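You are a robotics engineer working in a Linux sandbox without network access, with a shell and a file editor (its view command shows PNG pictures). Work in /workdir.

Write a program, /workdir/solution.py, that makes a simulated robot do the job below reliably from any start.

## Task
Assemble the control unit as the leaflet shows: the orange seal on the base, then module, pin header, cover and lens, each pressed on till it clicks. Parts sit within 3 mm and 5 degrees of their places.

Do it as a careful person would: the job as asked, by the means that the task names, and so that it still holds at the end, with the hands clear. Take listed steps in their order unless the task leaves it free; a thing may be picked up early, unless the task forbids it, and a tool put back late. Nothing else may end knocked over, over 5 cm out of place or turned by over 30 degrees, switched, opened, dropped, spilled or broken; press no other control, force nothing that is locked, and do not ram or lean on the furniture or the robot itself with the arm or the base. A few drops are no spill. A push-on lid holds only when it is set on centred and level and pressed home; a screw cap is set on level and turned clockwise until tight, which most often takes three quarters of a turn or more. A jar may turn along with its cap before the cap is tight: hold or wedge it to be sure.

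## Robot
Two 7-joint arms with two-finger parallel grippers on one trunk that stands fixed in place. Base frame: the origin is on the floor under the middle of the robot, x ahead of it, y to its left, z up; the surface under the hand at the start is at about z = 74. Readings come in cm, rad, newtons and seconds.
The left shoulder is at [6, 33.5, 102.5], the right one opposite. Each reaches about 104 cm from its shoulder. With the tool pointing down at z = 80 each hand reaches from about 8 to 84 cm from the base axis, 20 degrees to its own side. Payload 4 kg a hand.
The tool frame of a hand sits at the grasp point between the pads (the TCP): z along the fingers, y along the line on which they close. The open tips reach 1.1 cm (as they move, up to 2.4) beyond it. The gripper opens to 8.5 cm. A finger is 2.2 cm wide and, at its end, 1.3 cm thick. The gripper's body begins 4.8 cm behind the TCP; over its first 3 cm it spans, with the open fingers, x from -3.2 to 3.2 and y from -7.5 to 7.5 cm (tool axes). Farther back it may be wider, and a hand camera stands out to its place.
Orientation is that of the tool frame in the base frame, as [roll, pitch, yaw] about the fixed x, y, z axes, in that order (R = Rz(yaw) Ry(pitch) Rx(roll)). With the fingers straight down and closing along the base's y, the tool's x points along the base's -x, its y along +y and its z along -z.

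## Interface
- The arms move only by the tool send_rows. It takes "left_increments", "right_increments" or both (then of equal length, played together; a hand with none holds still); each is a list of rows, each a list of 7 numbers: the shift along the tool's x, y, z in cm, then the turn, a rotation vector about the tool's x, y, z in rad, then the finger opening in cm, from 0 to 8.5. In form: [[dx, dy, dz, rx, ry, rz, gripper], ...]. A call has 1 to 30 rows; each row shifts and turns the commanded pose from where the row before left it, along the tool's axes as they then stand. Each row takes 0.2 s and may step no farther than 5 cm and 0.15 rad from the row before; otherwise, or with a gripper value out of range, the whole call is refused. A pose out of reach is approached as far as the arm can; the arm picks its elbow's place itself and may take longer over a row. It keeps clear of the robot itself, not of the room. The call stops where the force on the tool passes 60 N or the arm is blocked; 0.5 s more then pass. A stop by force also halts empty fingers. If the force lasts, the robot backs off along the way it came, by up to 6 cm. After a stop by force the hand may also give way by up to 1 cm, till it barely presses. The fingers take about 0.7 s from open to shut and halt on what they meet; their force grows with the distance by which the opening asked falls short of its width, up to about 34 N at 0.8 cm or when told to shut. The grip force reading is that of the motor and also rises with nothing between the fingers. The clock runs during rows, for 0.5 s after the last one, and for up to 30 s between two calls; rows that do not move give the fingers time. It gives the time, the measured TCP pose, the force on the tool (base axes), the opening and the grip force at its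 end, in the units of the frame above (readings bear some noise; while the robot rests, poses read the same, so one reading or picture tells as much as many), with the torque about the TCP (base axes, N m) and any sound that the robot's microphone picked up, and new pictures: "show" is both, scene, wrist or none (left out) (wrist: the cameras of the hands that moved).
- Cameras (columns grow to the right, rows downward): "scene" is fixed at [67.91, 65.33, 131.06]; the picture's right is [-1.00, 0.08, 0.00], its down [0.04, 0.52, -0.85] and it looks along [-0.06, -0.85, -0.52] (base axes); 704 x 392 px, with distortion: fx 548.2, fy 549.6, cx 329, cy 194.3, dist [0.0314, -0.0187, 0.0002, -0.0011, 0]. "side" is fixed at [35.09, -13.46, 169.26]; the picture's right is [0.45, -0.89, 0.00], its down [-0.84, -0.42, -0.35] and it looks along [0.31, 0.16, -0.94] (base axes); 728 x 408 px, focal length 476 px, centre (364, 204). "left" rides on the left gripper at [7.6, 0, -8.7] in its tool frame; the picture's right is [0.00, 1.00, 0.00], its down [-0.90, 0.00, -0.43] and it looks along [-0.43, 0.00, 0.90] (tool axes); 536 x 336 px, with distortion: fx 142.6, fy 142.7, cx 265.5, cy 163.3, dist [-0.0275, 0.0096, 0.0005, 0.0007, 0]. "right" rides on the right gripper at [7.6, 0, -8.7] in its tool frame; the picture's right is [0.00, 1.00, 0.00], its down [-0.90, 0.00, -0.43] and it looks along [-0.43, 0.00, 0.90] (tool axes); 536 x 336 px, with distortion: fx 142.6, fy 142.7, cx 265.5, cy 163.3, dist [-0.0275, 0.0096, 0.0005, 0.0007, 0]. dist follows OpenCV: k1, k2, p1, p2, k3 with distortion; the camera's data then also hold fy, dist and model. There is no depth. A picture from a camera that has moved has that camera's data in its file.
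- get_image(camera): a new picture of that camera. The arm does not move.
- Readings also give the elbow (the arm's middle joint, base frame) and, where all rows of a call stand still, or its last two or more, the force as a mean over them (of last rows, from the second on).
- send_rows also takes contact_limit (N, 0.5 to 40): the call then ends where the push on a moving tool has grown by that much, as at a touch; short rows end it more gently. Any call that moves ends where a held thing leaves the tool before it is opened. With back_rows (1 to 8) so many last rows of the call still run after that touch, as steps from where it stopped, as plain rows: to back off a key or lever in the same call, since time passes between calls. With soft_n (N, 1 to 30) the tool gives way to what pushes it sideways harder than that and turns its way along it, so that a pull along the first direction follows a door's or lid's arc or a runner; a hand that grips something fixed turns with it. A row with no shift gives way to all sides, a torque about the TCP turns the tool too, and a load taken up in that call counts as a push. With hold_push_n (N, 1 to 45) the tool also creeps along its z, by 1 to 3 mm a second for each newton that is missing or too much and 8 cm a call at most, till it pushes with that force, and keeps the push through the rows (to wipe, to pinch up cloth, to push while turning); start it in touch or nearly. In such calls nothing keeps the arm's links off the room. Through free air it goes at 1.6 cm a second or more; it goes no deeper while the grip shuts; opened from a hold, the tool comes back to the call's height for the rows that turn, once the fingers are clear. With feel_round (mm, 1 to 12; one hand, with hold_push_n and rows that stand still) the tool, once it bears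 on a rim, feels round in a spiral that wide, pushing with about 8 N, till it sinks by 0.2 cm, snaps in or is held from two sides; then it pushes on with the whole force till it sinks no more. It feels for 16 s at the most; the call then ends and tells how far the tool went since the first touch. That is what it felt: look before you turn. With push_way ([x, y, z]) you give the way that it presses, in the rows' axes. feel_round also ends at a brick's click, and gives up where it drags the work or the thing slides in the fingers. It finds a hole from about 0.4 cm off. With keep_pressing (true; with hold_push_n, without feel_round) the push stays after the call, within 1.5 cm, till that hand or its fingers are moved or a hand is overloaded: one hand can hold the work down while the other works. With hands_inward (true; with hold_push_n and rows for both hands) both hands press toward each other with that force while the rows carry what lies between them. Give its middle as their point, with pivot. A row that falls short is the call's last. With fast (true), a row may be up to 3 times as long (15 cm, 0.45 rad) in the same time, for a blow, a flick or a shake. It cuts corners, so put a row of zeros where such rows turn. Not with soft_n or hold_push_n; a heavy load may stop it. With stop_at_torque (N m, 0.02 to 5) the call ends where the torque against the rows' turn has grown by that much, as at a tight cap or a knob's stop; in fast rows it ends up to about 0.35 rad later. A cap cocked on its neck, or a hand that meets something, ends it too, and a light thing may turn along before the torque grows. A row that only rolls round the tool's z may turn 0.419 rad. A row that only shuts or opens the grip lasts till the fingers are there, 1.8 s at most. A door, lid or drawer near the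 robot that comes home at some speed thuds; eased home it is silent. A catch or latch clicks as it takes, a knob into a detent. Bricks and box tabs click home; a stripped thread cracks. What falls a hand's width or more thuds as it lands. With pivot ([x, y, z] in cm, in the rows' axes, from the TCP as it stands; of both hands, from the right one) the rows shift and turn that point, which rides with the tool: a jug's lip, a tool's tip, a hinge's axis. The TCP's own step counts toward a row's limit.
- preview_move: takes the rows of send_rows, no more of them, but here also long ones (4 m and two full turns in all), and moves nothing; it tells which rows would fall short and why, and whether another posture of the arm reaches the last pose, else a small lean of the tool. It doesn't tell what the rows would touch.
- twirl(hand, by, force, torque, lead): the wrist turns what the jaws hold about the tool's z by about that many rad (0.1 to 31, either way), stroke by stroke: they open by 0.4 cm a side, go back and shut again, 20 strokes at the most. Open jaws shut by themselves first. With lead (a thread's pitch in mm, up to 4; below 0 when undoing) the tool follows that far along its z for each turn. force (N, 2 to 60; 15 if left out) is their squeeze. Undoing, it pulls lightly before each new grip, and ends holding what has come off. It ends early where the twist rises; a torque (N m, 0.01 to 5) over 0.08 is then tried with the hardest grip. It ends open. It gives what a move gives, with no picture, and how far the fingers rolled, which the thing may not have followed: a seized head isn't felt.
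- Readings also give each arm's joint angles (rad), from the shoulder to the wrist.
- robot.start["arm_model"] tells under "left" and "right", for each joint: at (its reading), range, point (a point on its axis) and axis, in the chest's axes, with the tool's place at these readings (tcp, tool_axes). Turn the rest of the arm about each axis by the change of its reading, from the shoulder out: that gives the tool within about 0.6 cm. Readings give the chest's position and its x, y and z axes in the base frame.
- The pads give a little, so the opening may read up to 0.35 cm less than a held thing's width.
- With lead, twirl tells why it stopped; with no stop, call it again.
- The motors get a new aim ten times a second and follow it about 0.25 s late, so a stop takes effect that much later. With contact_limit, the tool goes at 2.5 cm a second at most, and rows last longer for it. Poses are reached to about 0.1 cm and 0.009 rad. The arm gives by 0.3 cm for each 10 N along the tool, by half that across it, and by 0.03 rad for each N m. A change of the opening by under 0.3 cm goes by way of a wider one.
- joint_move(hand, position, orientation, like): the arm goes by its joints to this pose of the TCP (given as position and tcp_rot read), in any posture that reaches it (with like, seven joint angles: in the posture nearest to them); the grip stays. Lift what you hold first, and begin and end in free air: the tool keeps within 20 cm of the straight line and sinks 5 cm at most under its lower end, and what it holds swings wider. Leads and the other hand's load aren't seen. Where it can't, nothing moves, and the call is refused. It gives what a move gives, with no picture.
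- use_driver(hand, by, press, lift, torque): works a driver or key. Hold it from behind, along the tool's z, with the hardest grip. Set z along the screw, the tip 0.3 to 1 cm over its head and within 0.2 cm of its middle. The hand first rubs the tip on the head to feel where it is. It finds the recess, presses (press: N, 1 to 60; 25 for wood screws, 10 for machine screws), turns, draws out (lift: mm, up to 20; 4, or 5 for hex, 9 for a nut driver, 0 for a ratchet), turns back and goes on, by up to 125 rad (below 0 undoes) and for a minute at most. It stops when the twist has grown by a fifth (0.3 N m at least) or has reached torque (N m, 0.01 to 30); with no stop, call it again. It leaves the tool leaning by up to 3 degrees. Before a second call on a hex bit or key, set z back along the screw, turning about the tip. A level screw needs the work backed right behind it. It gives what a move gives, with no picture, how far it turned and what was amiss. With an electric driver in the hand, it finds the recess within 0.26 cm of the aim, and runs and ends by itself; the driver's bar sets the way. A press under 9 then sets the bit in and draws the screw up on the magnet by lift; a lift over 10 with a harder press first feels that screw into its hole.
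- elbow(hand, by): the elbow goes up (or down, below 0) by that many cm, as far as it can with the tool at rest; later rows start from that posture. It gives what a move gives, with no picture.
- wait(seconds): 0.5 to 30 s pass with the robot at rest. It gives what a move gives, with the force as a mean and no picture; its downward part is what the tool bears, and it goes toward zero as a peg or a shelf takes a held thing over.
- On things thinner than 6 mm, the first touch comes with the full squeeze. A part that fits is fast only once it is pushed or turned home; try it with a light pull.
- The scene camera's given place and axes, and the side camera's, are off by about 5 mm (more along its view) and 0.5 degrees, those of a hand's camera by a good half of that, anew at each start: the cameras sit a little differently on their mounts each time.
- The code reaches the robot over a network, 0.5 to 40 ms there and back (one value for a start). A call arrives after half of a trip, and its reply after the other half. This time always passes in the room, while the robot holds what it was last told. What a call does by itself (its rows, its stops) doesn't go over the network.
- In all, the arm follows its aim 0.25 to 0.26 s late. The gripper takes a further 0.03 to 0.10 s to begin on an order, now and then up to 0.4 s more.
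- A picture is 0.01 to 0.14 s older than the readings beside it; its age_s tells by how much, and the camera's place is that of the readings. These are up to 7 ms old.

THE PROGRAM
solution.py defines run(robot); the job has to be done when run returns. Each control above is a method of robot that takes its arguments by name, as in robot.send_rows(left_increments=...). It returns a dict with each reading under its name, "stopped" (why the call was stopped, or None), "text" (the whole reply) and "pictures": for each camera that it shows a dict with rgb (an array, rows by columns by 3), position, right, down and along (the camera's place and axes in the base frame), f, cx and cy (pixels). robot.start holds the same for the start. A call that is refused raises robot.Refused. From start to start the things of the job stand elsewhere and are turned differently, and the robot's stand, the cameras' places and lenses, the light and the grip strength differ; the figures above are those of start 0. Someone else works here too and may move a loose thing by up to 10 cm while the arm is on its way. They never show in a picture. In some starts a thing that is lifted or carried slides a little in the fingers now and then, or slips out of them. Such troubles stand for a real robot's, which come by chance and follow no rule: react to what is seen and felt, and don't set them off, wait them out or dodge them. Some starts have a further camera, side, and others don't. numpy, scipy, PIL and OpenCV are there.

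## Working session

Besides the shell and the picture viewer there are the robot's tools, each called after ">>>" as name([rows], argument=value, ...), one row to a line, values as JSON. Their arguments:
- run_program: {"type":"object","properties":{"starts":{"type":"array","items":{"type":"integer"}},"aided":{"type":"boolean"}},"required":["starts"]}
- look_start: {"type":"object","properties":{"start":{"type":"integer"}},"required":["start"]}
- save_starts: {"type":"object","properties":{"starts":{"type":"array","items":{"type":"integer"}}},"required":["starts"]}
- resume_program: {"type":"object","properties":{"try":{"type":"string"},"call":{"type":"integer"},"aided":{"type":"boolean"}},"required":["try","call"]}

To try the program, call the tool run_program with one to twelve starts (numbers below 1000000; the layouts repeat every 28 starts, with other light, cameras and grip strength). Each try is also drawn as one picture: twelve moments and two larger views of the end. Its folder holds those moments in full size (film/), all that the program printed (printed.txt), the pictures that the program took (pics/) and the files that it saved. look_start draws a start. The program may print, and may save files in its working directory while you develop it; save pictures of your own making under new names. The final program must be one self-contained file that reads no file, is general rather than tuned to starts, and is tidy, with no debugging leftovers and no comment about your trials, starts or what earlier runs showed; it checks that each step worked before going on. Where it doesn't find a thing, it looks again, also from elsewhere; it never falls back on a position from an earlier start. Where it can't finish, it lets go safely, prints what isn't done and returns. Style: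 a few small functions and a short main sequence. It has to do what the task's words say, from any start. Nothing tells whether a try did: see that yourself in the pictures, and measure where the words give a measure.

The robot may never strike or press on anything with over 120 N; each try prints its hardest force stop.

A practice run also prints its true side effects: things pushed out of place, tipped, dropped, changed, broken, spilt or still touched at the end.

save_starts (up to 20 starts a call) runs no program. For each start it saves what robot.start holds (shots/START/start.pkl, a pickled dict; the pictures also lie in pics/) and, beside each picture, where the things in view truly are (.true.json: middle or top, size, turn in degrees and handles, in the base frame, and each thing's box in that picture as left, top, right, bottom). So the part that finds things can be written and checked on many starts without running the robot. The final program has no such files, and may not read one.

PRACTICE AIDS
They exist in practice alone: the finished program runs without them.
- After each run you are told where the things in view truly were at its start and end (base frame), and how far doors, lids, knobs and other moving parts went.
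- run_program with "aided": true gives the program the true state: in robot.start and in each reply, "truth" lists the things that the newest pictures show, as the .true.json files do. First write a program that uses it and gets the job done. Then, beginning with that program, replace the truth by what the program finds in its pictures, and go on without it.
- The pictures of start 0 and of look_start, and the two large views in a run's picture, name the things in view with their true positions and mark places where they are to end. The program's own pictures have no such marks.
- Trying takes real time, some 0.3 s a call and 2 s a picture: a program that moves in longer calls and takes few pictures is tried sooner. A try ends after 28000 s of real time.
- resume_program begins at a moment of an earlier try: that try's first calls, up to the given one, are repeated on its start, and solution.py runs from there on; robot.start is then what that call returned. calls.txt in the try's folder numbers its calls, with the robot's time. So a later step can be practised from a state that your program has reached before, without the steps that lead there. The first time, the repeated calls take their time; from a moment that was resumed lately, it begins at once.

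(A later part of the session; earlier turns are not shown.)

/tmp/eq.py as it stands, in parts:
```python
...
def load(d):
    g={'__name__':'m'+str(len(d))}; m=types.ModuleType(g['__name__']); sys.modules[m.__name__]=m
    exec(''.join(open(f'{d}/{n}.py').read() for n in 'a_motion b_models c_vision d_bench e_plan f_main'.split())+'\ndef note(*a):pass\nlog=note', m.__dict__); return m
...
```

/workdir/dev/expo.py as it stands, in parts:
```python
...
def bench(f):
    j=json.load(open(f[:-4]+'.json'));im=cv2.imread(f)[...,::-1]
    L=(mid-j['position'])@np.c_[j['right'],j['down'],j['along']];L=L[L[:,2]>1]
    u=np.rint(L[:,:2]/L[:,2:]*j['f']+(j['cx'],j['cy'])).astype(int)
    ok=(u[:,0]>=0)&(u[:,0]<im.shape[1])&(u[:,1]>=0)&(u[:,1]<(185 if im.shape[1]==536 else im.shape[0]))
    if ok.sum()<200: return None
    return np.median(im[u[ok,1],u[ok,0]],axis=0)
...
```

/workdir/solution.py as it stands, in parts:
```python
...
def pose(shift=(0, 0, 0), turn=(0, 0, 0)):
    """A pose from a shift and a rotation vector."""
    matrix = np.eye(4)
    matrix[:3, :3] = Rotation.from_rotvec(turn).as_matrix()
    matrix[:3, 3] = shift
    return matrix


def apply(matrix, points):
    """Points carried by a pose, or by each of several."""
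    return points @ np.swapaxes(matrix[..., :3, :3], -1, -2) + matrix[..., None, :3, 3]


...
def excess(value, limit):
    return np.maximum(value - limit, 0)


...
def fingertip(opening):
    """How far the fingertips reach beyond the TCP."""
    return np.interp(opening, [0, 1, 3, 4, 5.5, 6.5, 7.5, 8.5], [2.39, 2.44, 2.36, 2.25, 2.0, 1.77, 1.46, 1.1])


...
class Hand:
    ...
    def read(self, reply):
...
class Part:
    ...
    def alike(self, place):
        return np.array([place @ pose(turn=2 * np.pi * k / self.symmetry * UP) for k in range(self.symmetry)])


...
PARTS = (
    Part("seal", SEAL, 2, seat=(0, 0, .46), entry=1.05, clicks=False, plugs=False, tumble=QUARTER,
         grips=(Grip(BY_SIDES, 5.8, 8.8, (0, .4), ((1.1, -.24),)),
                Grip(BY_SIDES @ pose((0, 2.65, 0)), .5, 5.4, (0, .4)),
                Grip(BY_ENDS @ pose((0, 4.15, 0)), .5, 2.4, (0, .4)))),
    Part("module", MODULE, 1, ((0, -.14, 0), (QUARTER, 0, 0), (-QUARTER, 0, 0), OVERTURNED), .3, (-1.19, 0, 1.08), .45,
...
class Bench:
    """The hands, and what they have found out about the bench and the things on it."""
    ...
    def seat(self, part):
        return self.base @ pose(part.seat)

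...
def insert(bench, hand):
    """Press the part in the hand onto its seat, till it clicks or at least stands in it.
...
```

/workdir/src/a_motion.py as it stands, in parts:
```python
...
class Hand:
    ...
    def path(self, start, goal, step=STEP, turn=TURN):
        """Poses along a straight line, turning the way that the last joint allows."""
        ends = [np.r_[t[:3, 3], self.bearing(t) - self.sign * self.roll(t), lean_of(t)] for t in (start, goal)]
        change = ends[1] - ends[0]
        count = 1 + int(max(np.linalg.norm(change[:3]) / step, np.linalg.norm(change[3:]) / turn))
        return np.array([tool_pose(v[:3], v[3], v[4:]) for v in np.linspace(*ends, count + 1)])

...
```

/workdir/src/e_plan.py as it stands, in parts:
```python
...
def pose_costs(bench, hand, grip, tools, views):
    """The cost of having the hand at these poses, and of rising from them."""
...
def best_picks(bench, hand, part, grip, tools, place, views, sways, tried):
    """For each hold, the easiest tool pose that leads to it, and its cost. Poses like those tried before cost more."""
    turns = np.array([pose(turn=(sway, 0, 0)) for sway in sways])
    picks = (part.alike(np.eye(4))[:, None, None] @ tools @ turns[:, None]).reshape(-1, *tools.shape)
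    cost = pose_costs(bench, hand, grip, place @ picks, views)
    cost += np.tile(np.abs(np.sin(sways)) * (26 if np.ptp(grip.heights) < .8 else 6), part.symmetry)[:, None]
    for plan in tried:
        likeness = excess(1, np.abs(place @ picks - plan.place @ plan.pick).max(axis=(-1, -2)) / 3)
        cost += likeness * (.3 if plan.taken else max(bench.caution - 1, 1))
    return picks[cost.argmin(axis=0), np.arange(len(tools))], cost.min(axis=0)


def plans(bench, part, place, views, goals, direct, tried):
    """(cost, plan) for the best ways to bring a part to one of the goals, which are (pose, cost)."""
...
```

```bash
cd /workdir && d=runs/061_start7075 && awk '$2>=160 && $2<=760' $d/calls.txt | awk '{printf "%s:%s%s ", $1,$2,($4=="get_image"?"(I)":($4=="preview_move"?"(P)":""))}'; echo; python3 - <<'E'
import json,glob,os
d='runs/061_start7075'
calls=[l.split() for l in open(d+'/calls.txt')]
imgs=[c for c in calls if c[3]=='get_image']
fs=sorted(f for f in glob.glob(d+'/pics/*.json') if not os.path.basename(f).startswith('000'))
print(len(imgs),len(fs))
for c,f in zip(imgs,fs):
    if 130<float(c[1])<760:
        j=json.load(open(f));print(c[0],c[1],os.path.basename(f),j['position'])
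E
```

```text
88:160.2 89:160.2(I) 90:164.2 91:164.9 92:164.9(I) 93:169.0 94:169.7 95:169.8(I) 96:173.7 97:174.5 98:174.5(I) 99:178.5 100:179.2 101:179.2(I) 102:179.8(P) 103:182.9 104:183.6 105:183.7(I) 106:185.4 107:186.8 108:187.5 109:188.2 110:189.1 111:189.9 112:190.6 113:192.5 114:193.9 115:194.6 116:195.4 117:196.3 118:197.0 119:197.8 120:199.5 121:200.9 122:202.2 123:202.9 124:203.0(I) 125:205.2 126:205.9 127:206.0(I) 128:209.2 129:209.9 130:209.9(I) 131:215.8 132:218.2 133:219.7 134:221.3 135:222.2 136:223.8 137:225.2 138:225.9 139:226.0(I) 140:229.9 141:230.7 142:230.7(I) 143:234.7 144:235.4 145:235.5(I) 146:239.6 147:240.3 148:240.4(I) 149:244.3 150:245.1 151:245.1(I) 152:249.1 153:249.8 154:249.9(I) 155:259.4 156:260.1 157:260.1(I) 158:265.9 159:266.7 160:266.7(I) 161:269.9 162:270.6 163:270.6(I) 164:277.5 165:280.8 166:282.3 167:282.3(I) 168:288.1 169:288.8 170:288.9(I) 171:292.0 172:292.8 173:292.8(I) 174:299.7 175:302.8 176:303.5 177:303.6(I) 178:307.5 179:308.3 180:308.3(I) 181:312.3 182:313.0 183:313.0(I) 184:317.1 185:317.8 186:317.9(I) 187:321.8 188:322.6 189:322.6(I) 190:326.6 191:327.3 192:327.3(I) 193:331.4 194:332.2 195:332.2(I) 196:336.2 197:336.9 198:336.9(I) 199:340.9 200:341.6 201:341.7(I) 202:350.5 203:351.3 204:352.0 205:352.1(I) 206:358.0 207:358.7 208:358.7(I) 209:361.9 210:362.6 211:362.7(I) 212:369.4 213:372.6 214:374.1 215:374.2(I) 216:379.9 217:380.7 218:380.7(I) 219:383.9 220:384.6 221:384.6(I) 222:391.5 223:395.5 224:397.0 225:397.1(I) 226:401.0 227:401.8 228:401.8(I) 229:405.8 230:406.5 231:406.5(I) 232:410.8 233:411.5 234:411.5(I) 235:415.5 236:416.2 237:416.3(I) 238:420.2 239:421.0 240:421.0(I) 241:425.0 242:425.7 243:425.7(I) 244:429.9 245:430.6 246:430.6(I) 247:434.6 248:435.4 249:435.4(I) 250:444.7 251:445.4 252:445.5(I) 253:451.3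 254:452.1 255:452.1(I) 256:455.3 257:456.0 258:456.0(I) 259:462.6 260:465.9 261:467.4 262:467.4(I) 263:473.2 264:474.0 265:474.0(I) 266:477.2 267:477.9 268:477.9(I) 269:484.9 270:488.2 271:489.0 272:489.0(I) 273:493.1 274:493.9 275:493.9(I) 276:497.9 277:498.6 278:498.6(I) 279:506.3 280:510.5 281:512.0 282:512.1(I) 283:516.0 284:516.8 285:516.8(I) 286:520.8 287:521.5 288:521.5(I) 289:527.4 290:527.4(P) 291:530.8 292:531.5 293:531.5(I) 294:535.5 295:536.2 296:536.3(I) 297:540.2 298:541.0 299:541.0(I) 300:546.7 301:547.4 302:547.5(I) 303:549.2 304:550.4 305:551.2 306:551.9 307:552.6 308:553.4 309:554.1 310:556.1 311:556.8 312:557.5 313:558.3 314:559.0 315:559.8 316:561.5 317:562.2 318:562.9 319:563.7 320:564.4 321:565.1 322:567.2 323:568.5 324:570.7 325:571.4 326:571.5(I) 327:574.2 328:574.9 329:575.0(I) 330:576.7 331:579.0 332:579.8 333:580.7 334:581.4 335:582.2 336:583.4 337:589.8 338:590.7 339:592.5 340:593.9 341:595.2 342:596.0 343:596.0(I) 344:598.0 345:598.7 346:598.7(I) 347:601.0 348:601.7 349:601.7(I) 350:606.8 351:609.8 352:611.3 353:612.9 354:613.8 355:615.3 356:617.4 357:618.9 358:619.0(I) 359:622.9 360:623.7 361:623.7(I) 362:627.7 363:628.4 364:628.5(I) 365:635.5 366:638.8 367:639.6 368:639.6(I) 369:643.7 370:644.4 371:644.4(I) 372:648.5 373:649.2 374:649.3(I) 375:653.5 376:654.2 377:654.2(I) 378:658.2 379:659.0 380:659.0(I) 381:663.0 382:663.7 383:663.7(I) 384:664.3(P) 385:669.1 386:669.8 387:669.9(I) 388:671.6 389:672.9 390:673.6 391:674.4 392:675.1 393:675.9 394:676.6 395:678.5 396:680.1 397:680.8 398:682.3 399:683.0 400:684.5 401:685.3 402:686.8 403:688.2 404:689.9 405:690.6 406:690.6(I) 407:692.4 408:694.6 409:695.3 410:696.1 411:696.8 412:697.7 413:698.4 414:700.2 415:706.3 416:707.3 417:708.6 418:709.7 419:711.2 420:712.8 421:713.7 422:715.3 423:718.4 424:719.1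 425:719.2(I) 426:723.1 427:723.9 428:723.9(I) 429:727.9 430:728.6 431:728.7(I) 432:735.8 433:739.3 434:740.8 435:740.8(I) 436:744.8 437:745.5 438:745.6(I) 439:749.5 440:750.3 441:750.3(I) 442:752.0(P) 443:757.9 444:758.7 445:758.7(I) 
130 130
78 143.2 095_left.json [66.11, -0.01, 92.2]
86 155.4 105_left.json [58.66, -1.2, 89.79]
89 160.2 108_left.json [69.89, -6.09, 90.03]
92 164.9 112_left.json [71.27, 6.02, 89.9]
95 169.8 115_left.json [71.58, 6.1, 95.61]
98 174.5 119_left.json [69.91, -5.92, 95.63]
101 179.2 122_left.json [58.68, -1.11, 95.64]
105 183.7 127_left.json [66.12, -1.84, 90.61]
124 203.0 147_left.json [66.12, 0.01, 92.33]
127 206.0 151_left.json [65.75, 3.1, 92.43]
130 209.9 154_left.json [53.66, 12.16, 92.41]
139 226.0 164_left.json [71.38, 6.04, 89.84]
142 230.7 168_left.json [69.82, -6.07, 89.87]
145 235.5 171_left.json [58.65, -1.06, 89.92]
148 240.4 174_left.json [48.76, 2.17, 89.93]
151 245.1 178_left.json [58.42, -5.32, 89.9]
154 249.9 181_left.json [62.96, 6.21, 89.89]
157 260.1 185_left.json [49.49, 16.03, 102.65]
160 266.7 188_left.json [73.5, 9.88, 102.63]
163 270.6 191_left.json [63.19, 16.36, 102.65]
167 282.3 196_right.json [49.62, -16.2, 102.54]
170 288.9 199_right.json [73.53, -9.85, 102.87]
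173 292.8 203_right.json [63.29, -16.55, 102.8]
177 303.6 207_left.json [47.82, 11.11, 89.98]
180 308.3 211_left.json [56.86, 3.0, 89.95]
183 313.0 214_left.json [62.2, 13.88, 89.88]
186 317.9 217_left.json [62.38, 6.56, 89.9]
189 322.6 220_left.json [60.16, -5.38, 89.91]
192 327.3 224_left.json [49.16, 0.01, 89.9]
195 332.2 227_left.json [48.78, 7.14, 89.82]
198 336.9 230_left.json [59.04, 0.52, 89.85]
201 341.7 233_left.json [62.56, 12.14, 89.85]
205 352.1 238_left.json [49.52, 16.13, 102.77]
208 358.7 241_left.json [73.58, 9.83, 102.49]
211 362.7 244_left.json [63.22, 16.4, 102.59]
215 374.2 249_right.json [49.33, -16.15, 102.67]
218 380.7 252_right.json [73.61, -9.92, 102.74]
221 384.6 255_right.json [63.15, -16.55, 102.82]
225 397.1 260_left.json [49.45, 9.15, 89.88]
228 401.8 263_left.json [58.14, 0.57, 89.92]
231 406.5 266_left.json [63.84, 11.4, 89.96]
234 411.5 269_left.json [60.38, 16.3, 89.89]
237 416.3 273_left.json [59.59, 4.07, 89.86]
240 421.0 276_left.json [48.21, 8.14, 89.9]
243 425.7 279_left.json [49.01, 1.48, 89.95]
246 430.6 282_left.json [58.66, -5.87, 89.78]
249 435.4 285_left.json [63.29, 5.37, 89.89]
252 445.5 289_left.json [49.49, 16.1, 102.69]
255 452.1 292_left.json [73.54, 9.83, 102.64]
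258 456.0 295_left.json [63.27, 16.41, 102.69]
262 467.4 299_right.json [49.79, -16.22, 102.79]
265 474.0 303_right.json [73.52, -10.1, 102.73]
268 477.9 306_right.json [63.21, -16.45, 102.74]
272 489.0 310_left.json [49.4, 3.07, 89.58]
275 493.9 313_left.json [57.12, -6.18, 90.0]
278 498.6 317_left.json [63.95, 3.95, 89.9]
282 512.1 321_right.json [47.93, 0.67, 91.94]
285 516.8 324_right.json [58.53, 6.33, 92.22]
288 521.5 327_right.json [61.05, -5.49, 92.17]
293 531.5 333_left.json [47.28, -2.13, 90.82]
296 536.3 336_left.json [58.0, -8.07, 91.15]
299 541.0 339_left.json [60.9, 3.65, 91.13]
302 547.5 342_left.json [51.44, -10.88, 88.1]
326 571.5 367_left.json [65.93, 0.05, 92.41]
329 575.0 370_left.json [55.84, 1.05, 92.42]
343 596.0 385_left.json [56.39, 1.22, 92.41]
346 598.7 388_left.json [56.59, 7.27, 92.42]
349 601.7 391_left.json [57.01, 12.35, 92.35]
358 619.0 400_left.json [62.33, 6.97, 90.09]
361 623.7 404_left.json [60.11, -5.03, 89.76]
364 628.5 407_left.json [49.19, 0.4, 89.93]
368 639.6 411_right.json [57.21, -5.06, 89.78]
371 644.4 414_right.json [67.53, 1.42, 89.94]
374 649.3 417_right.json [70.71, -10.42, 89.96]
377 654.2 420_right.json [69.78, -11.03, 90.71]
380 659.0 424_right.json [68.93, 1.08, 90.71]
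383 663.7 427_right.json [57.58, -3.1, 90.64]
387 669.9 431_right.json [71.95, -1.54, 89.12]
406 690.6 450_right.json [65.15, -5.13, 92.41]
425 719.2 470_right.json [69.48, -11.13, 90.02]
428 723.9 473_right.json [68.7, 1.01, 89.98]
431 728.7 476_right.json [57.17, -3.07, 90.0]
435 740.8 481_left.json [66.54, 20.84, 90.02]
438 745.6 484_left.json [78.63, 20.93, 90.05]
441 750.3 487_left.json [75.53, 32.46, 90.04]
445 758.7 491_left.json [71.02, 17.27, 89.26]
```

```bash
cd /workdir && sed -n 1,372p solution.py
```

```text
"""Assemble the control unit: seal, module, pin header, cover and lens onto the base.

Each part is found by fitting a model of it to pictures from the hands' cameras, taken with the grasp that best suits
both where it lies and its seat, and pressed on till it clicks. A part that slips or will not go home is looked for
and taken anew.

Lengths are in cm, angles in rad, and poses are 4 x 4 matrices in the robot's base frame.
"""
import itertools
from contextlib import suppress
from dataclasses import dataclass

import cv2
import numpy as np
from scipy import ndimage
from scipy.spatial.transform import Rotation

# ---------------------------------------------------------------- geometry

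UP = np.array([0., 0., 1.])
FINGERS_DOWN = np.diag([1., -1., -1., 1.])


def pose(shift=(0, 0, 0), turn=(0, 0, 0)):
    """A pose from a shift and a rotation vector."""
    matrix = np.eye(4)
    matrix[:3, :3] = Rotation.from_rotvec(turn).as_matrix()
    matrix[:3, 3] = shift
    return matrix


def apply(matrix, points):
    """Points carried by a pose, or by each of several."""
    return points @ np.swapaxes(matrix[..., :3, :3], -1, -2) + matrix[..., None, :3, 3]


def between(start, goal):
    """The shift and the rotation vector from one pose to another, in the first one's axes."""
    step = np.linalg.inv(start) @ goal
    return step[:3, 3], Rotation.from_matrix(step[:3, :3]).as_rotvec()


def distance(start, goal):
    return np.linalg.norm(goal[:3, 3] - start[:3, 3])


def excess(value, limit):
    return np.maximum(value - limit, 0)


def raised(matrix, by):
    return pose(by * UP) @ matrix


def tool_pose(point, heading, lean=(0, 0, 0)):
    """Fingers down with the camera toward the heading, then leant by a rotation vector."""
    return pose(point, lean) @ pose(turn=heading * UP) @ FINGERS_DOWN


def heading_of(tool):
    return np.arctan2(tool[..., 1, 0] + tool[..., 0, 1], tool[..., 0, 0] - tool[..., 1, 1])


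def lean_of(tool):
    upright = tool_pose((0, 0, 0), heading_of(tool))
    return Rotation.from_matrix(tool[:3, :3] @ upright[:3, :3].T).as_rotvec()


# ---------------------------------------------------------------- the hands

WIDE = 8.5                  # full opening
REACH = 72.8                # from the shoulder to the wrist's centre, with a margin
FOLDED = 35.0               # the same where the elbow gets near its stop
WRIST = 31.0                # from the wrist's centre to the TCP
MID_ROLL = 0.5              # middle of the last joint's useful range
POSTURE = [-.5, .4, 0, 1.75, 0, 1, 2.4]     # about the joint angles at home
STEP, TURN = 4.5, .12       # the most that a row shifts and turns
TOUCH = 4                   # newtons that end a careful move


def fingertip(opening):
    """How far the fingertips reach beyond the TCP."""
    return np.interp(opening, [0, 1, 3, 4, 5.5, 6.5, 7.5, 8.5], [2.39, 2.44, 2.36, 2.25, 2.0, 1.77, 1.46, 1.1])


def hand_outline(closed, opened):
    """Points on the hand, in the tool frame, as its fingers go from one opening to another."""
    body = ((3.2, 7.5, -4.8), (-3.2, 7.5, -4.8), (3.2, 3.5, -4.8), (-3.2, 3.5, -4.8), (10.7, 2.5, -8),
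            (10.7, 2.5, -12), (7, 2.5, -8), (-6.2, 2.5, -9), (9.5, 4.5, -15), (-4.5, 4.5, -30))
    finger = ((closed, .35, 0), (closed, 1.1, 0),
              (opened, .7, 0), (opened, 1.6, 0), (opened, 1.8, 1.7), (opened, 3.3, 3.5))
    points = [(x, side * y, z) for x, y, z in body for side in (-1, 1)]
    for x, side in itertools.product(np.linspace(-1.1, 1.1, 5), (-1, 1)):
        points += [(x, side * (opening / 2 + out), fingertip(opening) - back) for opening, out, back in finger]
    return np.array(points)


class Setback(Exception):
    """A step did not work out."""


class Lost(Exception):
    """A thing is nowhere to be seen, or out of reach."""


class Hand:
    """One arm. Every move is worked out from the measured pose."""

    def __init__(self, robot, side):
        self.robot, self.side = robot, side
        self.sign = 1 if side == "left" else -1
        self.shoulder = np.array([6, 33.5 * self.sign, 102.5])
        self.home = tool_pose((42, 55 * self.sign, 93), -2.0 * self.sign)
        self.mount = np.eye(4)          # correction of the camera's given pose
        self.balance = 1                # correction of its colours
        self.grip = WIDE                # the opening asked for
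        self.task = None                # the plan for the part that it holds
        self.clicks = 0                 # those heard, less the pops of parts that came loose again
        self.read(robot.start)

    def read(self, reply):
        self.reply = reply
        self.tool = pose(reply[f"{self.side}_position"])
        self.tool[:3, :3] = Rotation.from_euler("xyz", reply[f"{self.side}_tcp_rot"]).as_matrix()
        self.opening = reply[f"{self.side}_opening"]
        self.force = np.array(reply[f"{self.side}_ft_force"])
        self.clicks += reply["text"].count("snap") - reply["text"].count("pop")
        _, shoulder, *_, wrist, self.last_joint = reply[f"{self.side}_joint angles"]
        self.flipped = shoulder < -.1 or wrist < -.5        # bent the other way than usual, which limits the reach

    @property
    def holding(self):
        return self.task and self.opening > self.grip + .2

    def stretch(self, tool):
        """The vector from the shoulder to the wrist's centre."""
        return tool[..., :3, 3] - WRIST * tool[..., :3, 2] - self.shoulder

    def bearing(self, tool):
        arm = self.stretch(tool)
        return np.arctan2(arm[..., 1], arm[..., 0])

    def roll(self, tool):
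        """About the angle of the last joint, which cannot turn through its stop."""
        near = self.last_joint if tool is self.tool else MID_ROLL
        angle = self.sign * (self.bearing(tool) - heading_of(tool))
        return near + (angle - near + np.pi) % (2 * np.pi) - np.pi

    def path(self, start, goal, step=STEP, turn=TURN):
        """Poses along a straight line, turning the way that the last joint allows."""
        ends = [np.r_[t[:3, 3], self.bearing(t) - self.sign * self.roll(t), lean_of(t)] for t in (start, goal)]
        change = ends[1] - ends[0]
        count = 1 + int(max(np.linalg.norm(change[:3]) / step, np.linalg.norm(change[3:]) / turn))
        return np.array([tool_pose(v[:3], v[3], v[4:]) for v in np.linspace(*ends, count + 1)])

    def rows(self, waypoints, step, turn):
        legs = [self.path(start, goal, step, turn) for start, goal in itertools.pairwise([self.tool, *waypoints])]
        steps = [np.concatenate(between(a, b)) for leg in legs for a, b in itertools.pairwise(leg)]
        return [[*change.tolist(), float(self.grip)] for change in steps]

    def send(self, rows, **options):
        """Play rows; True if they all ran."""
        for first in range(0, len(rows), 30):
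            increments = {f"{self.side}_increments": rows[first:first + 30]}
            self.read(self.robot.send_rows(**increments, show="none", **options))
            if "left the tool" in self.reply["text"]:
                self.stay(4)
                return False
            if self.task and not self.holding:
                raise Setback(f"the {self.task.part.name} has slipped out of the fingers")
            if self.reply["stopped"] or "out of reach" in self.reply["text"]:
                return False
        return True

    def move(self, *waypoints, step=STEP, **options):
        return self.send(self.rows(waypoints, step, TURN), **options)

    def settle(self, goal):
        """Take out what the arm's friction leaves of the way to the goal."""
        for _ in range(5):
            shift, turn = between(self.tool, goal)
            if np.abs(shift).max() < .04 and np.abs(turn).max() < .006:
                break
            if not self.move(self.tool @ pose(.8 * shift, .8 * turn), contact_limit=TOUCH):
                break

    def stay(self, count=1):
        return self.send([[0, 0, 0, 0, 0, 0, float(self.grip)]] * count)

    def set_grip(self, opening):
        self.grip = np.clip(opening, 0, WIDE)
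        self.stay(4)

    def unwind(self, height):
        """Rise to a height, turning the last joint off its stop, and go home by the joints into the usual posture."""
        if self.tool[2, 3] < height:
            self.move(raised(self.tool, 4), step=2)
            point = (*(.8 * self.tool + .2 * self.home)[:2, 3], height)
            self.move(tool_pose(point, heading_of(self.tool) + self.sign * self.last_joint / 4), step=2)
        if self.tool[2, 3] > height - 8:
            with suppress(self.robot.Refused):
                self.read(self.robot.joint_move(
                    hand=self.side, position=self.home[:3, 3].tolist(), like=POSTURE,
                    orientation=Rotation.from_matrix(self.home[:3, :3]).as_euler("xyz").tolist()))

    def reaches(self, *waypoints):
        """Whether the arm can pass through all these poses."""
        try:
            reply = self.robot.preview_move(**{f"{self.side}_increments": self.rows(waypoints, 25, .7)})
        except self.robot.Refused:
            return False
        return "short" not in reply["text"]

    def facing(self, point, roll, offset):
        """A pose that has a point at an offset in its frame, leant as far as the reach demands."""
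        outward = np.r_[(point - self.shoulder)[:2], 0]
        heading = np.arctan2(outward[1], outward[0]) - self.sign * roll
        axis = np.cross(outward, UP) / np.linalg.norm(outward)
        for lean in np.arange(0, .7, .05):
            tool = tool_pose(point, heading, lean * axis) @ pose(-offset * (1 + .9 * lean * UP))
            if np.linalg.norm(self.stretch(tool)) < REACH - 1:
                break
        return tool

    def strain(self, tools):
        """A cost for poses near the arm's limits, infinite beyond them."""
        arm, roll = self.stretch(tools), self.roll(tools)
        length = np.linalg.norm(arm, axis=-1)
        backward = -np.sum(arm[..., :2] * tools[..., :2, 2], axis=-1) / length
        cost = .25 * (excess(length, REACH - 2.5) + excess(FOLDED + 6, length))
        cost += 3 * excess(np.abs(roll - .4), 2.2) + 10 * excess(backward, .45)
        return np.where((length > FOLDED) & (length < REACH) & (roll > -2.25) & (roll < 3.3), cost, np.inf)


# ---------------------------------------------------------------- the parts

BENCH, LIGHT, DARK, ORANGE, GREEN, BLUE, RED = range(7)
COLOURS = np.array([[112, 138, 160], [135, 145, 152], [50, 56, 65], [160, 90, 58],
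                    [45, 100, 70], [39, 59, 110], [125, 45, 52]], np.float32)


def box(x0, x1, y1, y0=None):
    y0 = -y1 if y0 is None else y0
    return np.array([[x0, y0], [x1, y0], [x1, y1], [x0, y1]])


def disc(x, radius):
    angles = np.arange(12) * np.pi / 6
    return radius * np.c_[np.cos(angles), np.sin(angles)] + (x, 0)


def solid(colour, z0, z1, outline, holes=(), top=None):
    """The faces of an upright prism in drawing order, each as (colour, z0, z1, contours)."""
    def ring(points, z):
        return np.c_[points, np.full(len(points), z)]

    def walls(lower, upper):
        lower, upper = ring(lower, z0), ring(upper, z1)
        return [[np.array([lower[i - 1], lower[i], upper[i], upper[i - 1]])] for i in range(len(lower))]

    top = outline if top is None else top
    faces = [[ring(contour, z1) for contour in (top, *holes)]]
    if z1 > z0:
        inside = [wall for hole in holes for wall in walls(hole[::-1], hole[::-1])]
        faces = inside + walls(outline, top) + faces + [[ring(contour, z0) for contour in (outline[::-1], *holes)]]
    return [(colour, z0, z1, contours) for contours in faces]


def marking(colour, z, outline, holes=()):
    """A single face, seen from the side from which its outline runs anticlockwise."""
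    return solid(colour, z, z, outline, holes)


def shifted(model, shift):
    return [(colour, z0 + shift[2], z1 + shift[2], [contour + shift for contour in contours])
            for colour, z0, z1, contours in model]


def corners(model):
    return np.concatenate([face[3][0] for face in model])


# The parts' shapes, each standing upright on its origin with its long side along x.
BASE = [*solid(LIGHT, 0, .46, box(-6.19, 6.19, 2.9)),
        *marking(DARK, .46, disc(-5.31, .31)), *marking(DARK, .46, disc(5.31, .31)),
        *solid(LIGHT, .46, .84, box(-3.86, 3.86, 2.36)), *solid(LIGHT, .84, .96, box(-3.86, 3.86, 2.36)),
        *solid(DARK, .96, 1.5, box(-3.7, 3.7, 2.2), [box(-.58, .6, 1.18), box(2.23, 3.17, .97)]),
        *marking(LIGHT, 1.5, box(-3.56, 1.17, 1.66), [box(-3.44, 1.05, 1.54)])]
SEAL = solid(ORANGE, 0, .4, box(-4.4, 4.4, 2.9), [box(-3.9, 3.9, 2.4)])
MODULE = [*solid(DARK, 0, .42, box(.7, 1.7, 1.1)), *solid(GREEN, .42, 1.37, box(-2.27, 2.27, 1.57)),
          *solid(DARK, 1.37, 1.5, box(.55, 1.1, .4, -.25)), *solid(GREEN, 1.37, 1.76, box(-1.98, .28, 1.09)),
          *marking(LIGHT, 1.76, box(-1.98, .28, 1.09), [box(-1.83, .13, .94)]),
          *marking(GREEN, 1.76, box(-1.58, -.17, .66, .09)), *marking(GREEN, 1.76, box(-1.08, -.67, -.2, -.7)),
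          *solid(LIGHT, 1.37, 1.82, box(1.26, 2.07, 1.08)), *marking(DARK, 1.82, box(1.44, 1.89, .9))]
HEADER = [*solid(DARK, 0, .42, box(-.39, .39, .9)), *solid(BLUE, .42, 2.4, box(-.68, .68, 1.38)),
          *solid(BLUE, 2.4, 2.98, box(-.68, .68, 1.38)), *solid(BLUE, 2.98, 3.56, box(-.57, .57, 1.27)),
          *marking(BLUE, 3.56, box(-.42, .42, 1.13))]
COVER = [*solid(LIGHT, 0, 2.67, box(-4.26, 4.26, 2.76), [box(-3.98, 3.98, 2.48)]),
         *marking(LIGHT, 2.4, box(-3.98, 3.98, 2.48)[::-1], [box(1.97, 3.44, 1.43), box(-1.82, -1.22, .3)]),
         *marking(LIGHT, 2.67, box(-4.26, 4.26, 2.76)), *marking(DARK, 2.67, box(1.97, 3.44, 1.43)),
         *marking(LIGHT, 2.67, box(-3.48, .89, -1.75, -2.06)),
         *solid(LIGHT, 2.67, 2.95, disc(-1.52, .79)), *marking(DARK, 2.95, disc(-1.52, .33))]
LENS = [*solid(RED, 0, .58, disc(0, .29)), *solid(RED, .58, 1.2, disc(0, .66)),
        *solid(RED, 1.2, 1.6, disc(0, .66), top=disc(0, .3))]


@dataclass
class Grip:
    """Two opposite faces of a part by which it can be held."""
    frame: np.ndarray       # in the part's, with x along the faces and y along the line on which the fingers close
    width: float
    length: float
    heights: tuple          # lower and upper edge of the faces
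    floors: tuple = ()      # (half width, height) of what the fingertips must stay above at the seat, if fit for that

    @property
    def overturn(self):
        """The half turn about the closing line that leaves the faces where they are."""
        middle = self.frame @ pose(np.mean(self.heights) * UP)
        return middle @ pose(turn=(0, np.pi, 0)) @ np.linalg.inv(middle)


@dataclass
class Part:
    name: str
    model: list
    symmetry: int = 1       # how many headings look and fit alike
    turns: tuple = ((0, 0, 0),)     # the ways it may lie, the usual one first
    tilt: float = .3        # how far it may lean when it lies the usual way
    seat: tuple = (0, 0, 0)         # its place in the base's frame
    entry: float = 0        # height above the seat at which it first meets the unit
    grips: tuple = ()
    clicks: bool = True
    plugs: bool = True      # whether it goes into a socket that it can feel for, rather than over other parts
    tumble: float = np.pi           # how far it can be tilted before it looks as it did before
    two_faced: bool = False         # whether it looks the same from above when it stands upside down

    def alike(self, place):
        return np.array([place @ pose(turn=2 * np.pi * k / self.symmetry * UP) for k in range(self.symmetry)])


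QUARTER = np.pi / 2
OVERTURNED = (np.pi, 0, 0)
BY_SIDES, BY_ENDS = pose(), pose(turn=QUARTER * UP)
BY_TOP_AND_FOOT = pose(turn=-QUARTER * UP) @ pose(turn=(QUARTER, 0, 0))
HOUSING = Part("base", BASE, tilt=.002)
PARTS = (
    Part("seal", SEAL, 2, seat=(0, 0, .46), entry=1.05, clicks=False, plugs=False, tumble=QUARTER,
         grips=(Grip(BY_SIDES, 5.8, 8.8, (0, .4), ((1.1, -.24),)),
                Grip(BY_SIDES @ pose((0, 2.65, 0)), .5, 5.4, (0, .4)),
                Grip(BY_ENDS @ pose((0, 4.15, 0)), .5, 2.4, (0, .4)))),
    Part("module", MODULE, 1, ((0, -.14, 0), (QUARTER, 0, 0), (-QUARTER, 0, 0), OVERTURNED), .3, (-1.19, 0, 1.08), .45,
         (Grip(BY_SIDES, 3.2, 4.6, (.42, 1.35), ((1.1, .55),)), Grip(BY_ENDS, 4.6, 3.2, (.42, 1.35), ((1.1, .55),)))),
    Part("header", HEADER, 2, ((0, 0, 0), (0, QUARTER, 0), (QUARTER, 0, 0), OVERTURNED), .02, (2.7, 0, 1.08), .45,
         (Grip(BY_SIDES, 2.8, 1.4, (.42, 3), ((1.1, 1),)), Grip(BY_ENDS, 1.4, 2.8, (.42, 3), ((1.1, 1.95),)),
          Grip(pose(1.78 * UP) @ BY_TOP_AND_FOOT, 3.55, 1.8, (-.4, .4)))),
    Part("cover", COVER, 1, ((0, 0, 0), (0, 1, 0), (0, -1, 0), OVERTURNED), .3, (0, 0, .88), 3.8,
         (Grip(BY_SIDES, 5.5, 8.5, (0, 2.67), ((1.1, .6),)),), plugs=False),
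    Part("lens", LENS, 12, ((0, 0, 0), (0, QUARTER, 0)), .02, (-1.53, 0, 3.27), .6, two_faced=True,
         grips=(Grip(BY_SIDES, 1.34, .2, (.58, 1.25), ((.42, .66), (1.1, .4))),
                Grip(pose(.85 * UP) @ BY_TOP_AND_FOOT, 1.7, .5, (-.5, .3)))))


# ---------------------------------------------------------------- seeing

SOFT = 0.8                  # the pictures' blur, in pixels
TRUST = 0.02                # how much a face's listed colour counts against the one seen
OUTLIER = 12                # the difference in colour from which a pixel counts less
MOUNT_DOUBT = np.array([.3, .3, .3, .006, .006, .006])      # how far a hand's camera may be shifted and turned
BENCH_HEIGHT = 74.0         # about; a touch tells more
FINE = 4                    # subpixels per pixel when a part is drawn
```

```bash
cd /workdir && python3 - <<'E'
import cv2,numpy as np
d='runs/061_start7075/pics/'
n=['095_left','105_left','119_left','122_left','127_left','147_left','151_left','154_left','174_left','178_left','181_left','321_right','342_left','367_left','370_left','385_left','391_left','411_right']
ims=[]
for k in n:
    im=cv2.imread(d+k+'.png')[40:300,110:430]
    im=cv2.resize(im,None,fx=1.3,fy=1.3,interpolation=cv2.INTER_CUBIC)
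    cv2.putText(im,k,(5,18),0,.6,(0,255,255),2); ims.append(im)
ims+= [np.zeros_like(ims[0])]*2
cv2.imwrite('/tmp/m7075.png',np.vstack([np.hstack(ims[i:i+4]) for i in range(0,20,4)]))
E
```

```text
(no output)
```

View /tmp/m7075.png

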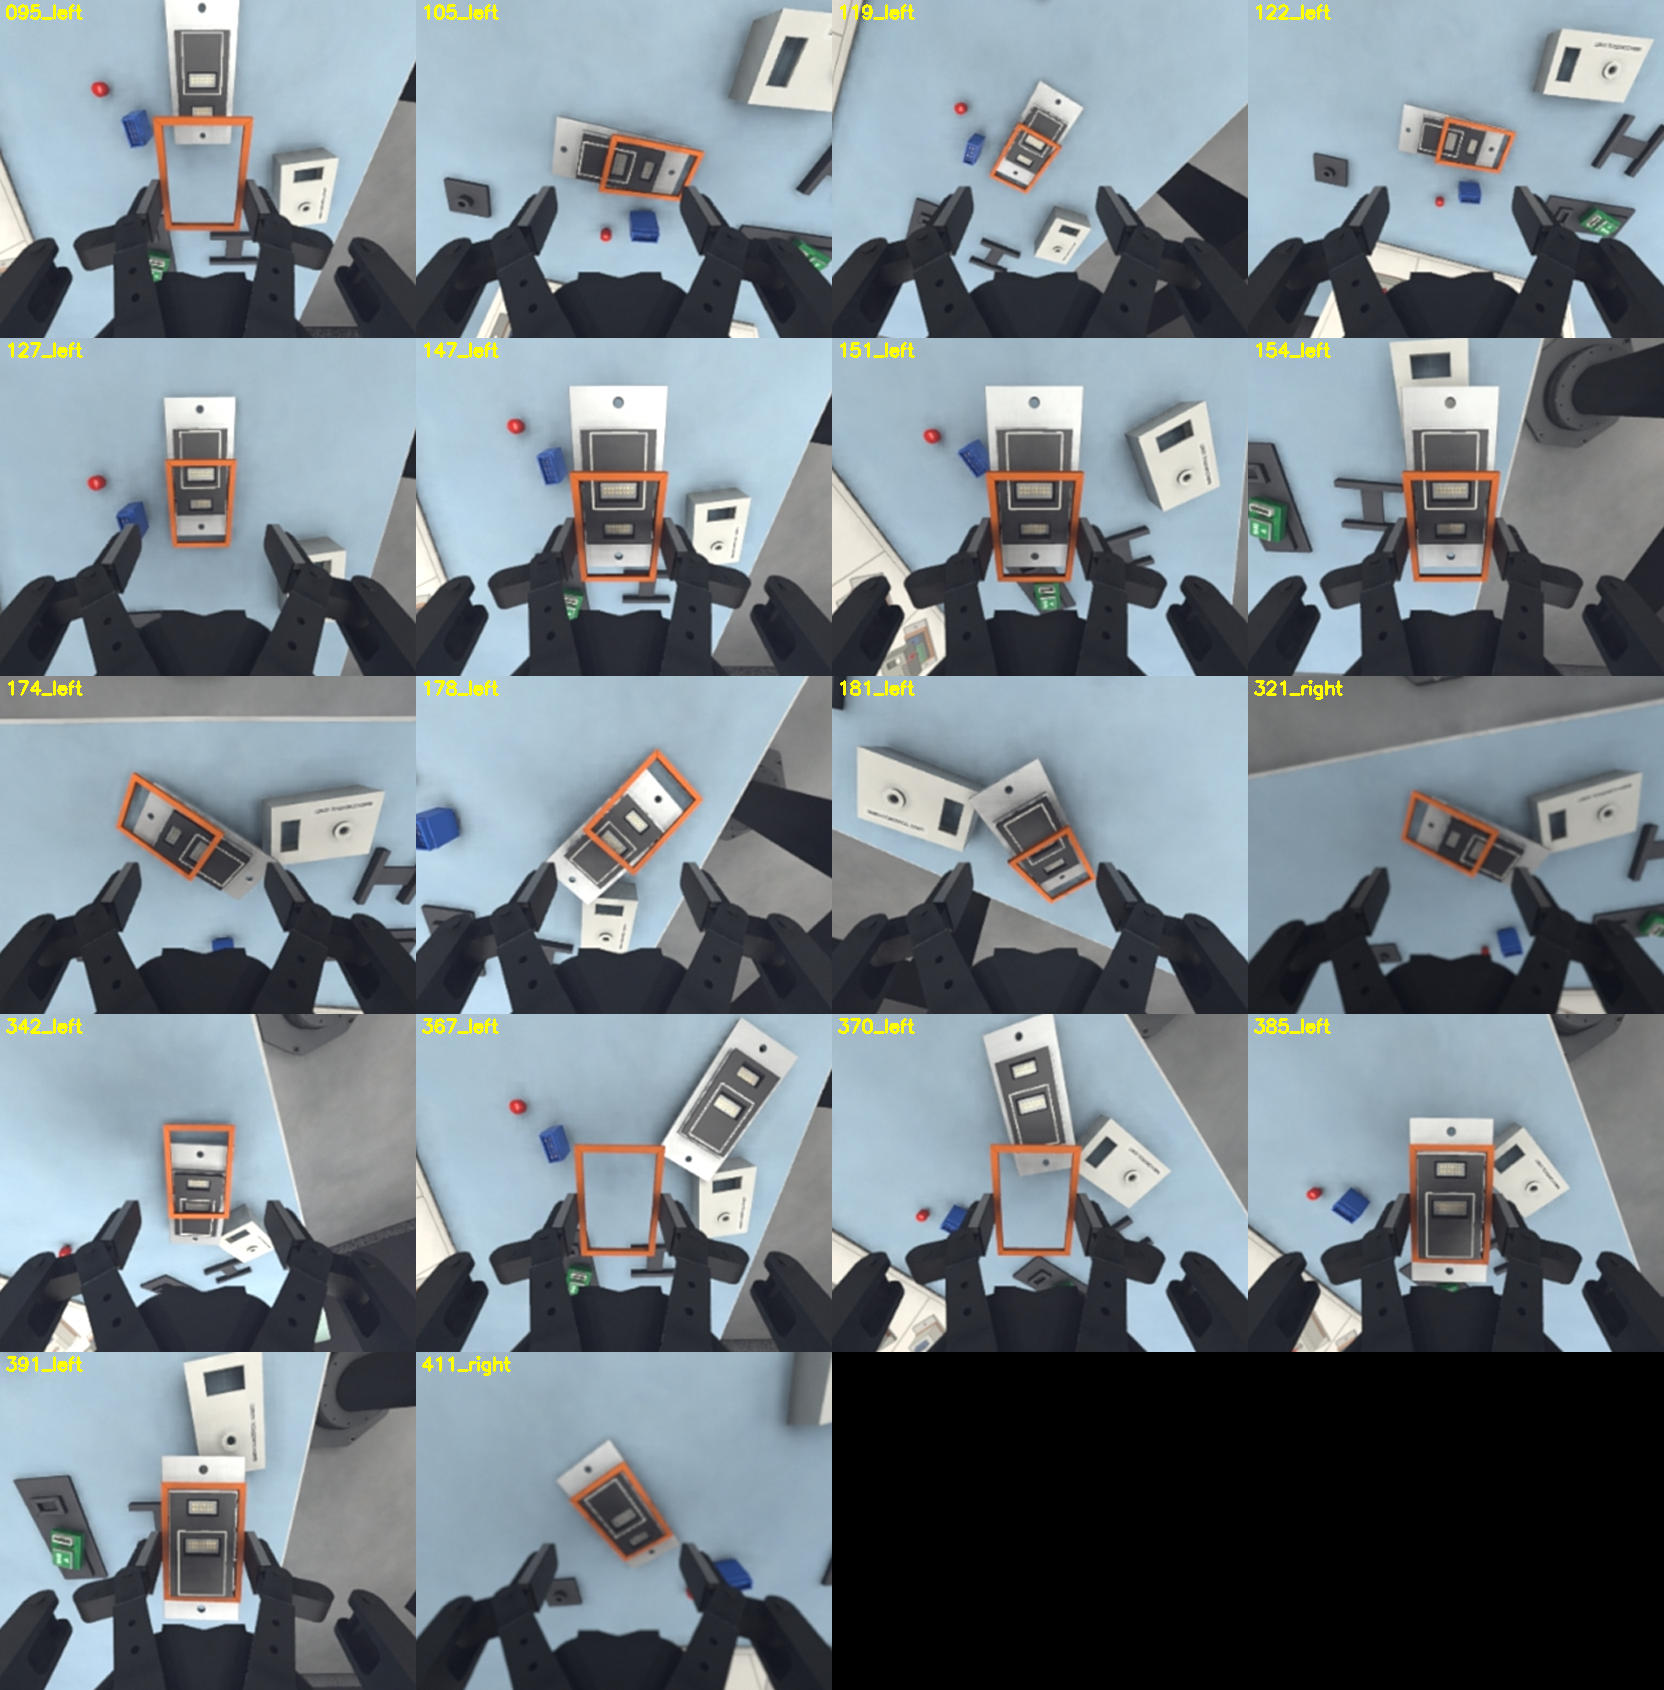

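```bash
cd /workdir && cat final.py | head -40; ls src; grep -n "def best_picks" -r src
```

```text
import re, sys, py_compile
names = 'a_motion b_models c_vision d_bench e_plan f_main'.split()
text = ''.join(open(f'src/{n}.py').read() for n in names)
a = '''def hand_view(hand, picture=None):  # DEV signature
    """A picture from the hand's camera, undistorted and balanced by the bench's colour."""
    if picture is None:  # DEV
        hand.stay()
        picture = seen(hand, hand.robot.get_image(camera=hand.side))["pictures"][hand.side]
'''
b = '''def hand_view(hand):
    """A picture from the hand's camera, undistorted and balanced by the bench's colour."""
    hand.stay()
    picture = hand.robot.get_image(camera=hand.side)["pictures"][hand.side]
'''
assert a in text
text = text.replace(a, b)
text = ''.join(l for l in text.splitlines(True) if '# DEV' not in l)
assert 'DEV' not in text
out = sys.argv[1] if len(sys.argv) > 1 else 'solution.py'
open(out, 'w').write(text)
py_compile.compile(out, doraise=True)
print(len(text.splitlines()), 'lines')
a_motion.py
b_models.py
c_vision.py
d_bench.py
e_plan.py
f_main.py
src/e_plan.py:90:def best_picks(bench, hand, part, grip, tools, place, views, sways, tried):
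```

```bash
cd /workdir && python3 final.py /tmp/chk.py && cmp /tmp/chk.py old/tidy6.py && python3 - <<'E'
p='src/e_plan.py'
s=open(p).read()
new='''def pinch(bench, grip, tools):
    """How far the fingertips reach down both sides of the base's plate, which would come along with the part."""
    tips = np.array([(x, y * grip.width / 2, fingertip(grip.width)) for x in (-1.1, 1.1) for y in (-1, 1)])
    x, y, z = np.moveaxis(apply(np.linalg.inv(bench.base) @ tools, tips), -1, 0)
    astride = (np.abs(x).min(axis=-1) < 6.2) & (y.min(axis=-1) < -2.4) & (y.max(axis=-1) > 2.4)
    return astride * excess(.65, z.min(axis=-1))


def best_picks('''
s=s.replace('def best_picks(',new,1)
a='    cost = pose_costs(bench, hand, grip, place @ picks, views)\n'
assert s.count(a)==1
s=s.replace(a,'    cost = pose_costs(bench, hand, grip, place @ picks, views) + 10 * pinch(bench, grip, place @ picks)\n')
open(p,'w').write(s)
E
python3 final.py && diff old/tidy6.py solution.py; awk 'length>120' solution.py | wc -l
cat > /tmp/t.py <<'E'
import sys; sys.path.insert(0,'/workdir')
import solution as S, numpy as np, types
class R:
    start={}
    for side in ("left","right"):
        start.update({f"{side}_position":[50,17,100],f"{side}_tcp_rot":[3.141,0,3.141],f"{side}_opening":8.5,f"{side}_ft_force":[0,0,0],f"{side}_joint angles":[0,.5,0,1.4,0,1.3,2.5]})
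    start["text"]=""
b=S.Bench(R); b.base=S.pose((66.2,.8,74),(0,0,np.pi/2)); b.beyond[:]=-10; b.room[:]=5
seal=S.PARTS[0]
old=S.pinch
cases={"on end":b.base@S.pose((3.6,0,.75),(0,.17,0)),"on end low":b.base@S.pose((5,0,.6),(0,.15,0)),"nearly seated":b.base@S.pose((.3,0,.8),(0,.08,0)),"seated":b.base@S.pose((0,0,.46)),"far":S.pose((55,20,74))}
class V:
    classes=np.zeros((2,2),int)
    def sample(self,a,p): return np.zeros(len(p))
for name,place in cases.items():
    for label,f in (("old",lambda *a:0),("new",old)):
        S.pinch=f
        seats=[(s,0) for s in seal.alike(b.seat(seal))]
        b.base_views=[V()]
        o=sorted(S.plans(b,seal,place,[V()],seats,True,[]),key=lambda o:o[0])
        c,p=o[0]; t=place@p.pick
        tips=np.array([(x,y*2.9,S.fingertip(5.8)) for x in(-1.1,1.1) for y in(-1,1)])
        print(name,label,"cost %.2f"%c,"lowest tip %.2f"%(S.apply(t,tips)[:,2].min()-74),"tip in seal",S.apply(p.pick,tips)[:,2].round(2))
E
python3 /tmp/t.py
```

```text
1347 lines
1355 lines
1004a1005,1012
> def pinch(bench, grip, tools):
>     """How far the fingertips reach down both sides of the base's plate, which would come along with the part."""
>     tips = np.array([(x, y * grip.width / 2, fingertip(grip.width)) for x in (-1.1, 1.1) for y in (-1, 1)])
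>     x, y, z = np.moveaxis(apply(np.linalg.inv(bench.base) @ tools, tips), -1, 0)
>     astride = (np.abs(x).min(axis=-1) < 6.2) & (y.min(axis=-1) < -2.4) & (y.max(axis=-1) > 2.4)
>     return astride * excess(.65, z.min(axis=-1))
> 
> 
1009c1017
<     cost = pose_costs(bench, hand, grip, place @ picks, views)
---
>     cost = pose_costs(bench, hand, grip, place @ picks, views) + 10 * pinch(bench, grip, place @ picks)
0
on end old cost 0.00 lowest tip 0.33 tip in seal [-0.24 -0.24 -0.24 -0.24]
on end new cost 0.38 lowest tip 0.62 tip in seal [0.06 0.06 0.06 0.06]
on end low old cost 0.00 lowest tip 0.20 tip in seal [-0.24 -0.24 -0.24 -0.24]
on end low new cost 0.56 lowest tip 0.65 tip in seal [0.06 0.06 0.06 0.06]
nearly seated old cost 0.00 lowest tip 0.47 tip in seal [-0.24 -0.24 -0.24 -0.24]
nearly seated new cost 0.10 lowest tip 0.65 tip in seal [-0.24 -0.24 -0.01 -0.01]
seated old cost 0.00 lowest tip 0.22 tip in seal [-0.24 -0.24 -0.24 -0.24]
seated new cost 1.41 lowest tip 0.52 tip in seal [0.06 0.06 0.06 0.06]
far old cost 0.11 lowest tip 0.06 tip in seal [0.06 0.06 0.06 0.06]
far new cost 0.11 lowest tip 0.06 tip in seal [0.06 0.06 0.06 0.06]
```

>>> resume_program(try="061_start7075", call=86)

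```text
start 7075: the program ran to its end; ended at 494 s after 179 calls; force stops 0; side effects: none; picture: runs/062_start7075/film.png
truly, at the start (base frame, cm): housing base middle [66.2, 0.8, 74.7], turned 90.0 degrees; frame seal middle [61.0, 27.6, 75.0], turned -107.0 degrees; driver module middle [72.8, 25.1, 75.7], turned -105.0 degrees; pin header middle [72.1, 4.8, 75.8], turned -172.0 degrees; housing cover middle [55.0, 12.1, 75.5], turned -81.0 degrees; signal lens middle [75.4, 1.5, 74.8], turned -115.0 degrees; seal rest middle [61.5, 23.0, 74.5], turned -90.0 degrees; header stand middle [73.4, 24.0, 74.6], turned -87.0 degrees; lens stand middle [74.5, -14.0, 74.6], turned -90.0 degrees
truly, at the end (base frame, cm): housing base middle [66.2, 0.8, 74.7], turned 90.0 degrees; frame seal middle [66.2, 0.8, 74.7], turned -90.0 degrees; driver module middle [72.8, 25.1, 75.7], turned -105.0 degrees; pin header middle [72.1, 4.8, 75.8], turned -172.0 degrees; housing cover middle [55.0, 12.1, 75.5], turned -81.0 degrees; signal lens middle [75.4, 1.5, 74.8], turned -115.0 degrees; seal rest middle [61.5, 23.0, 74.5], turned -90.0 degrees
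Stopping: the base is not to be seen.
Not fitted: seal, module, header, cover, lens.
```

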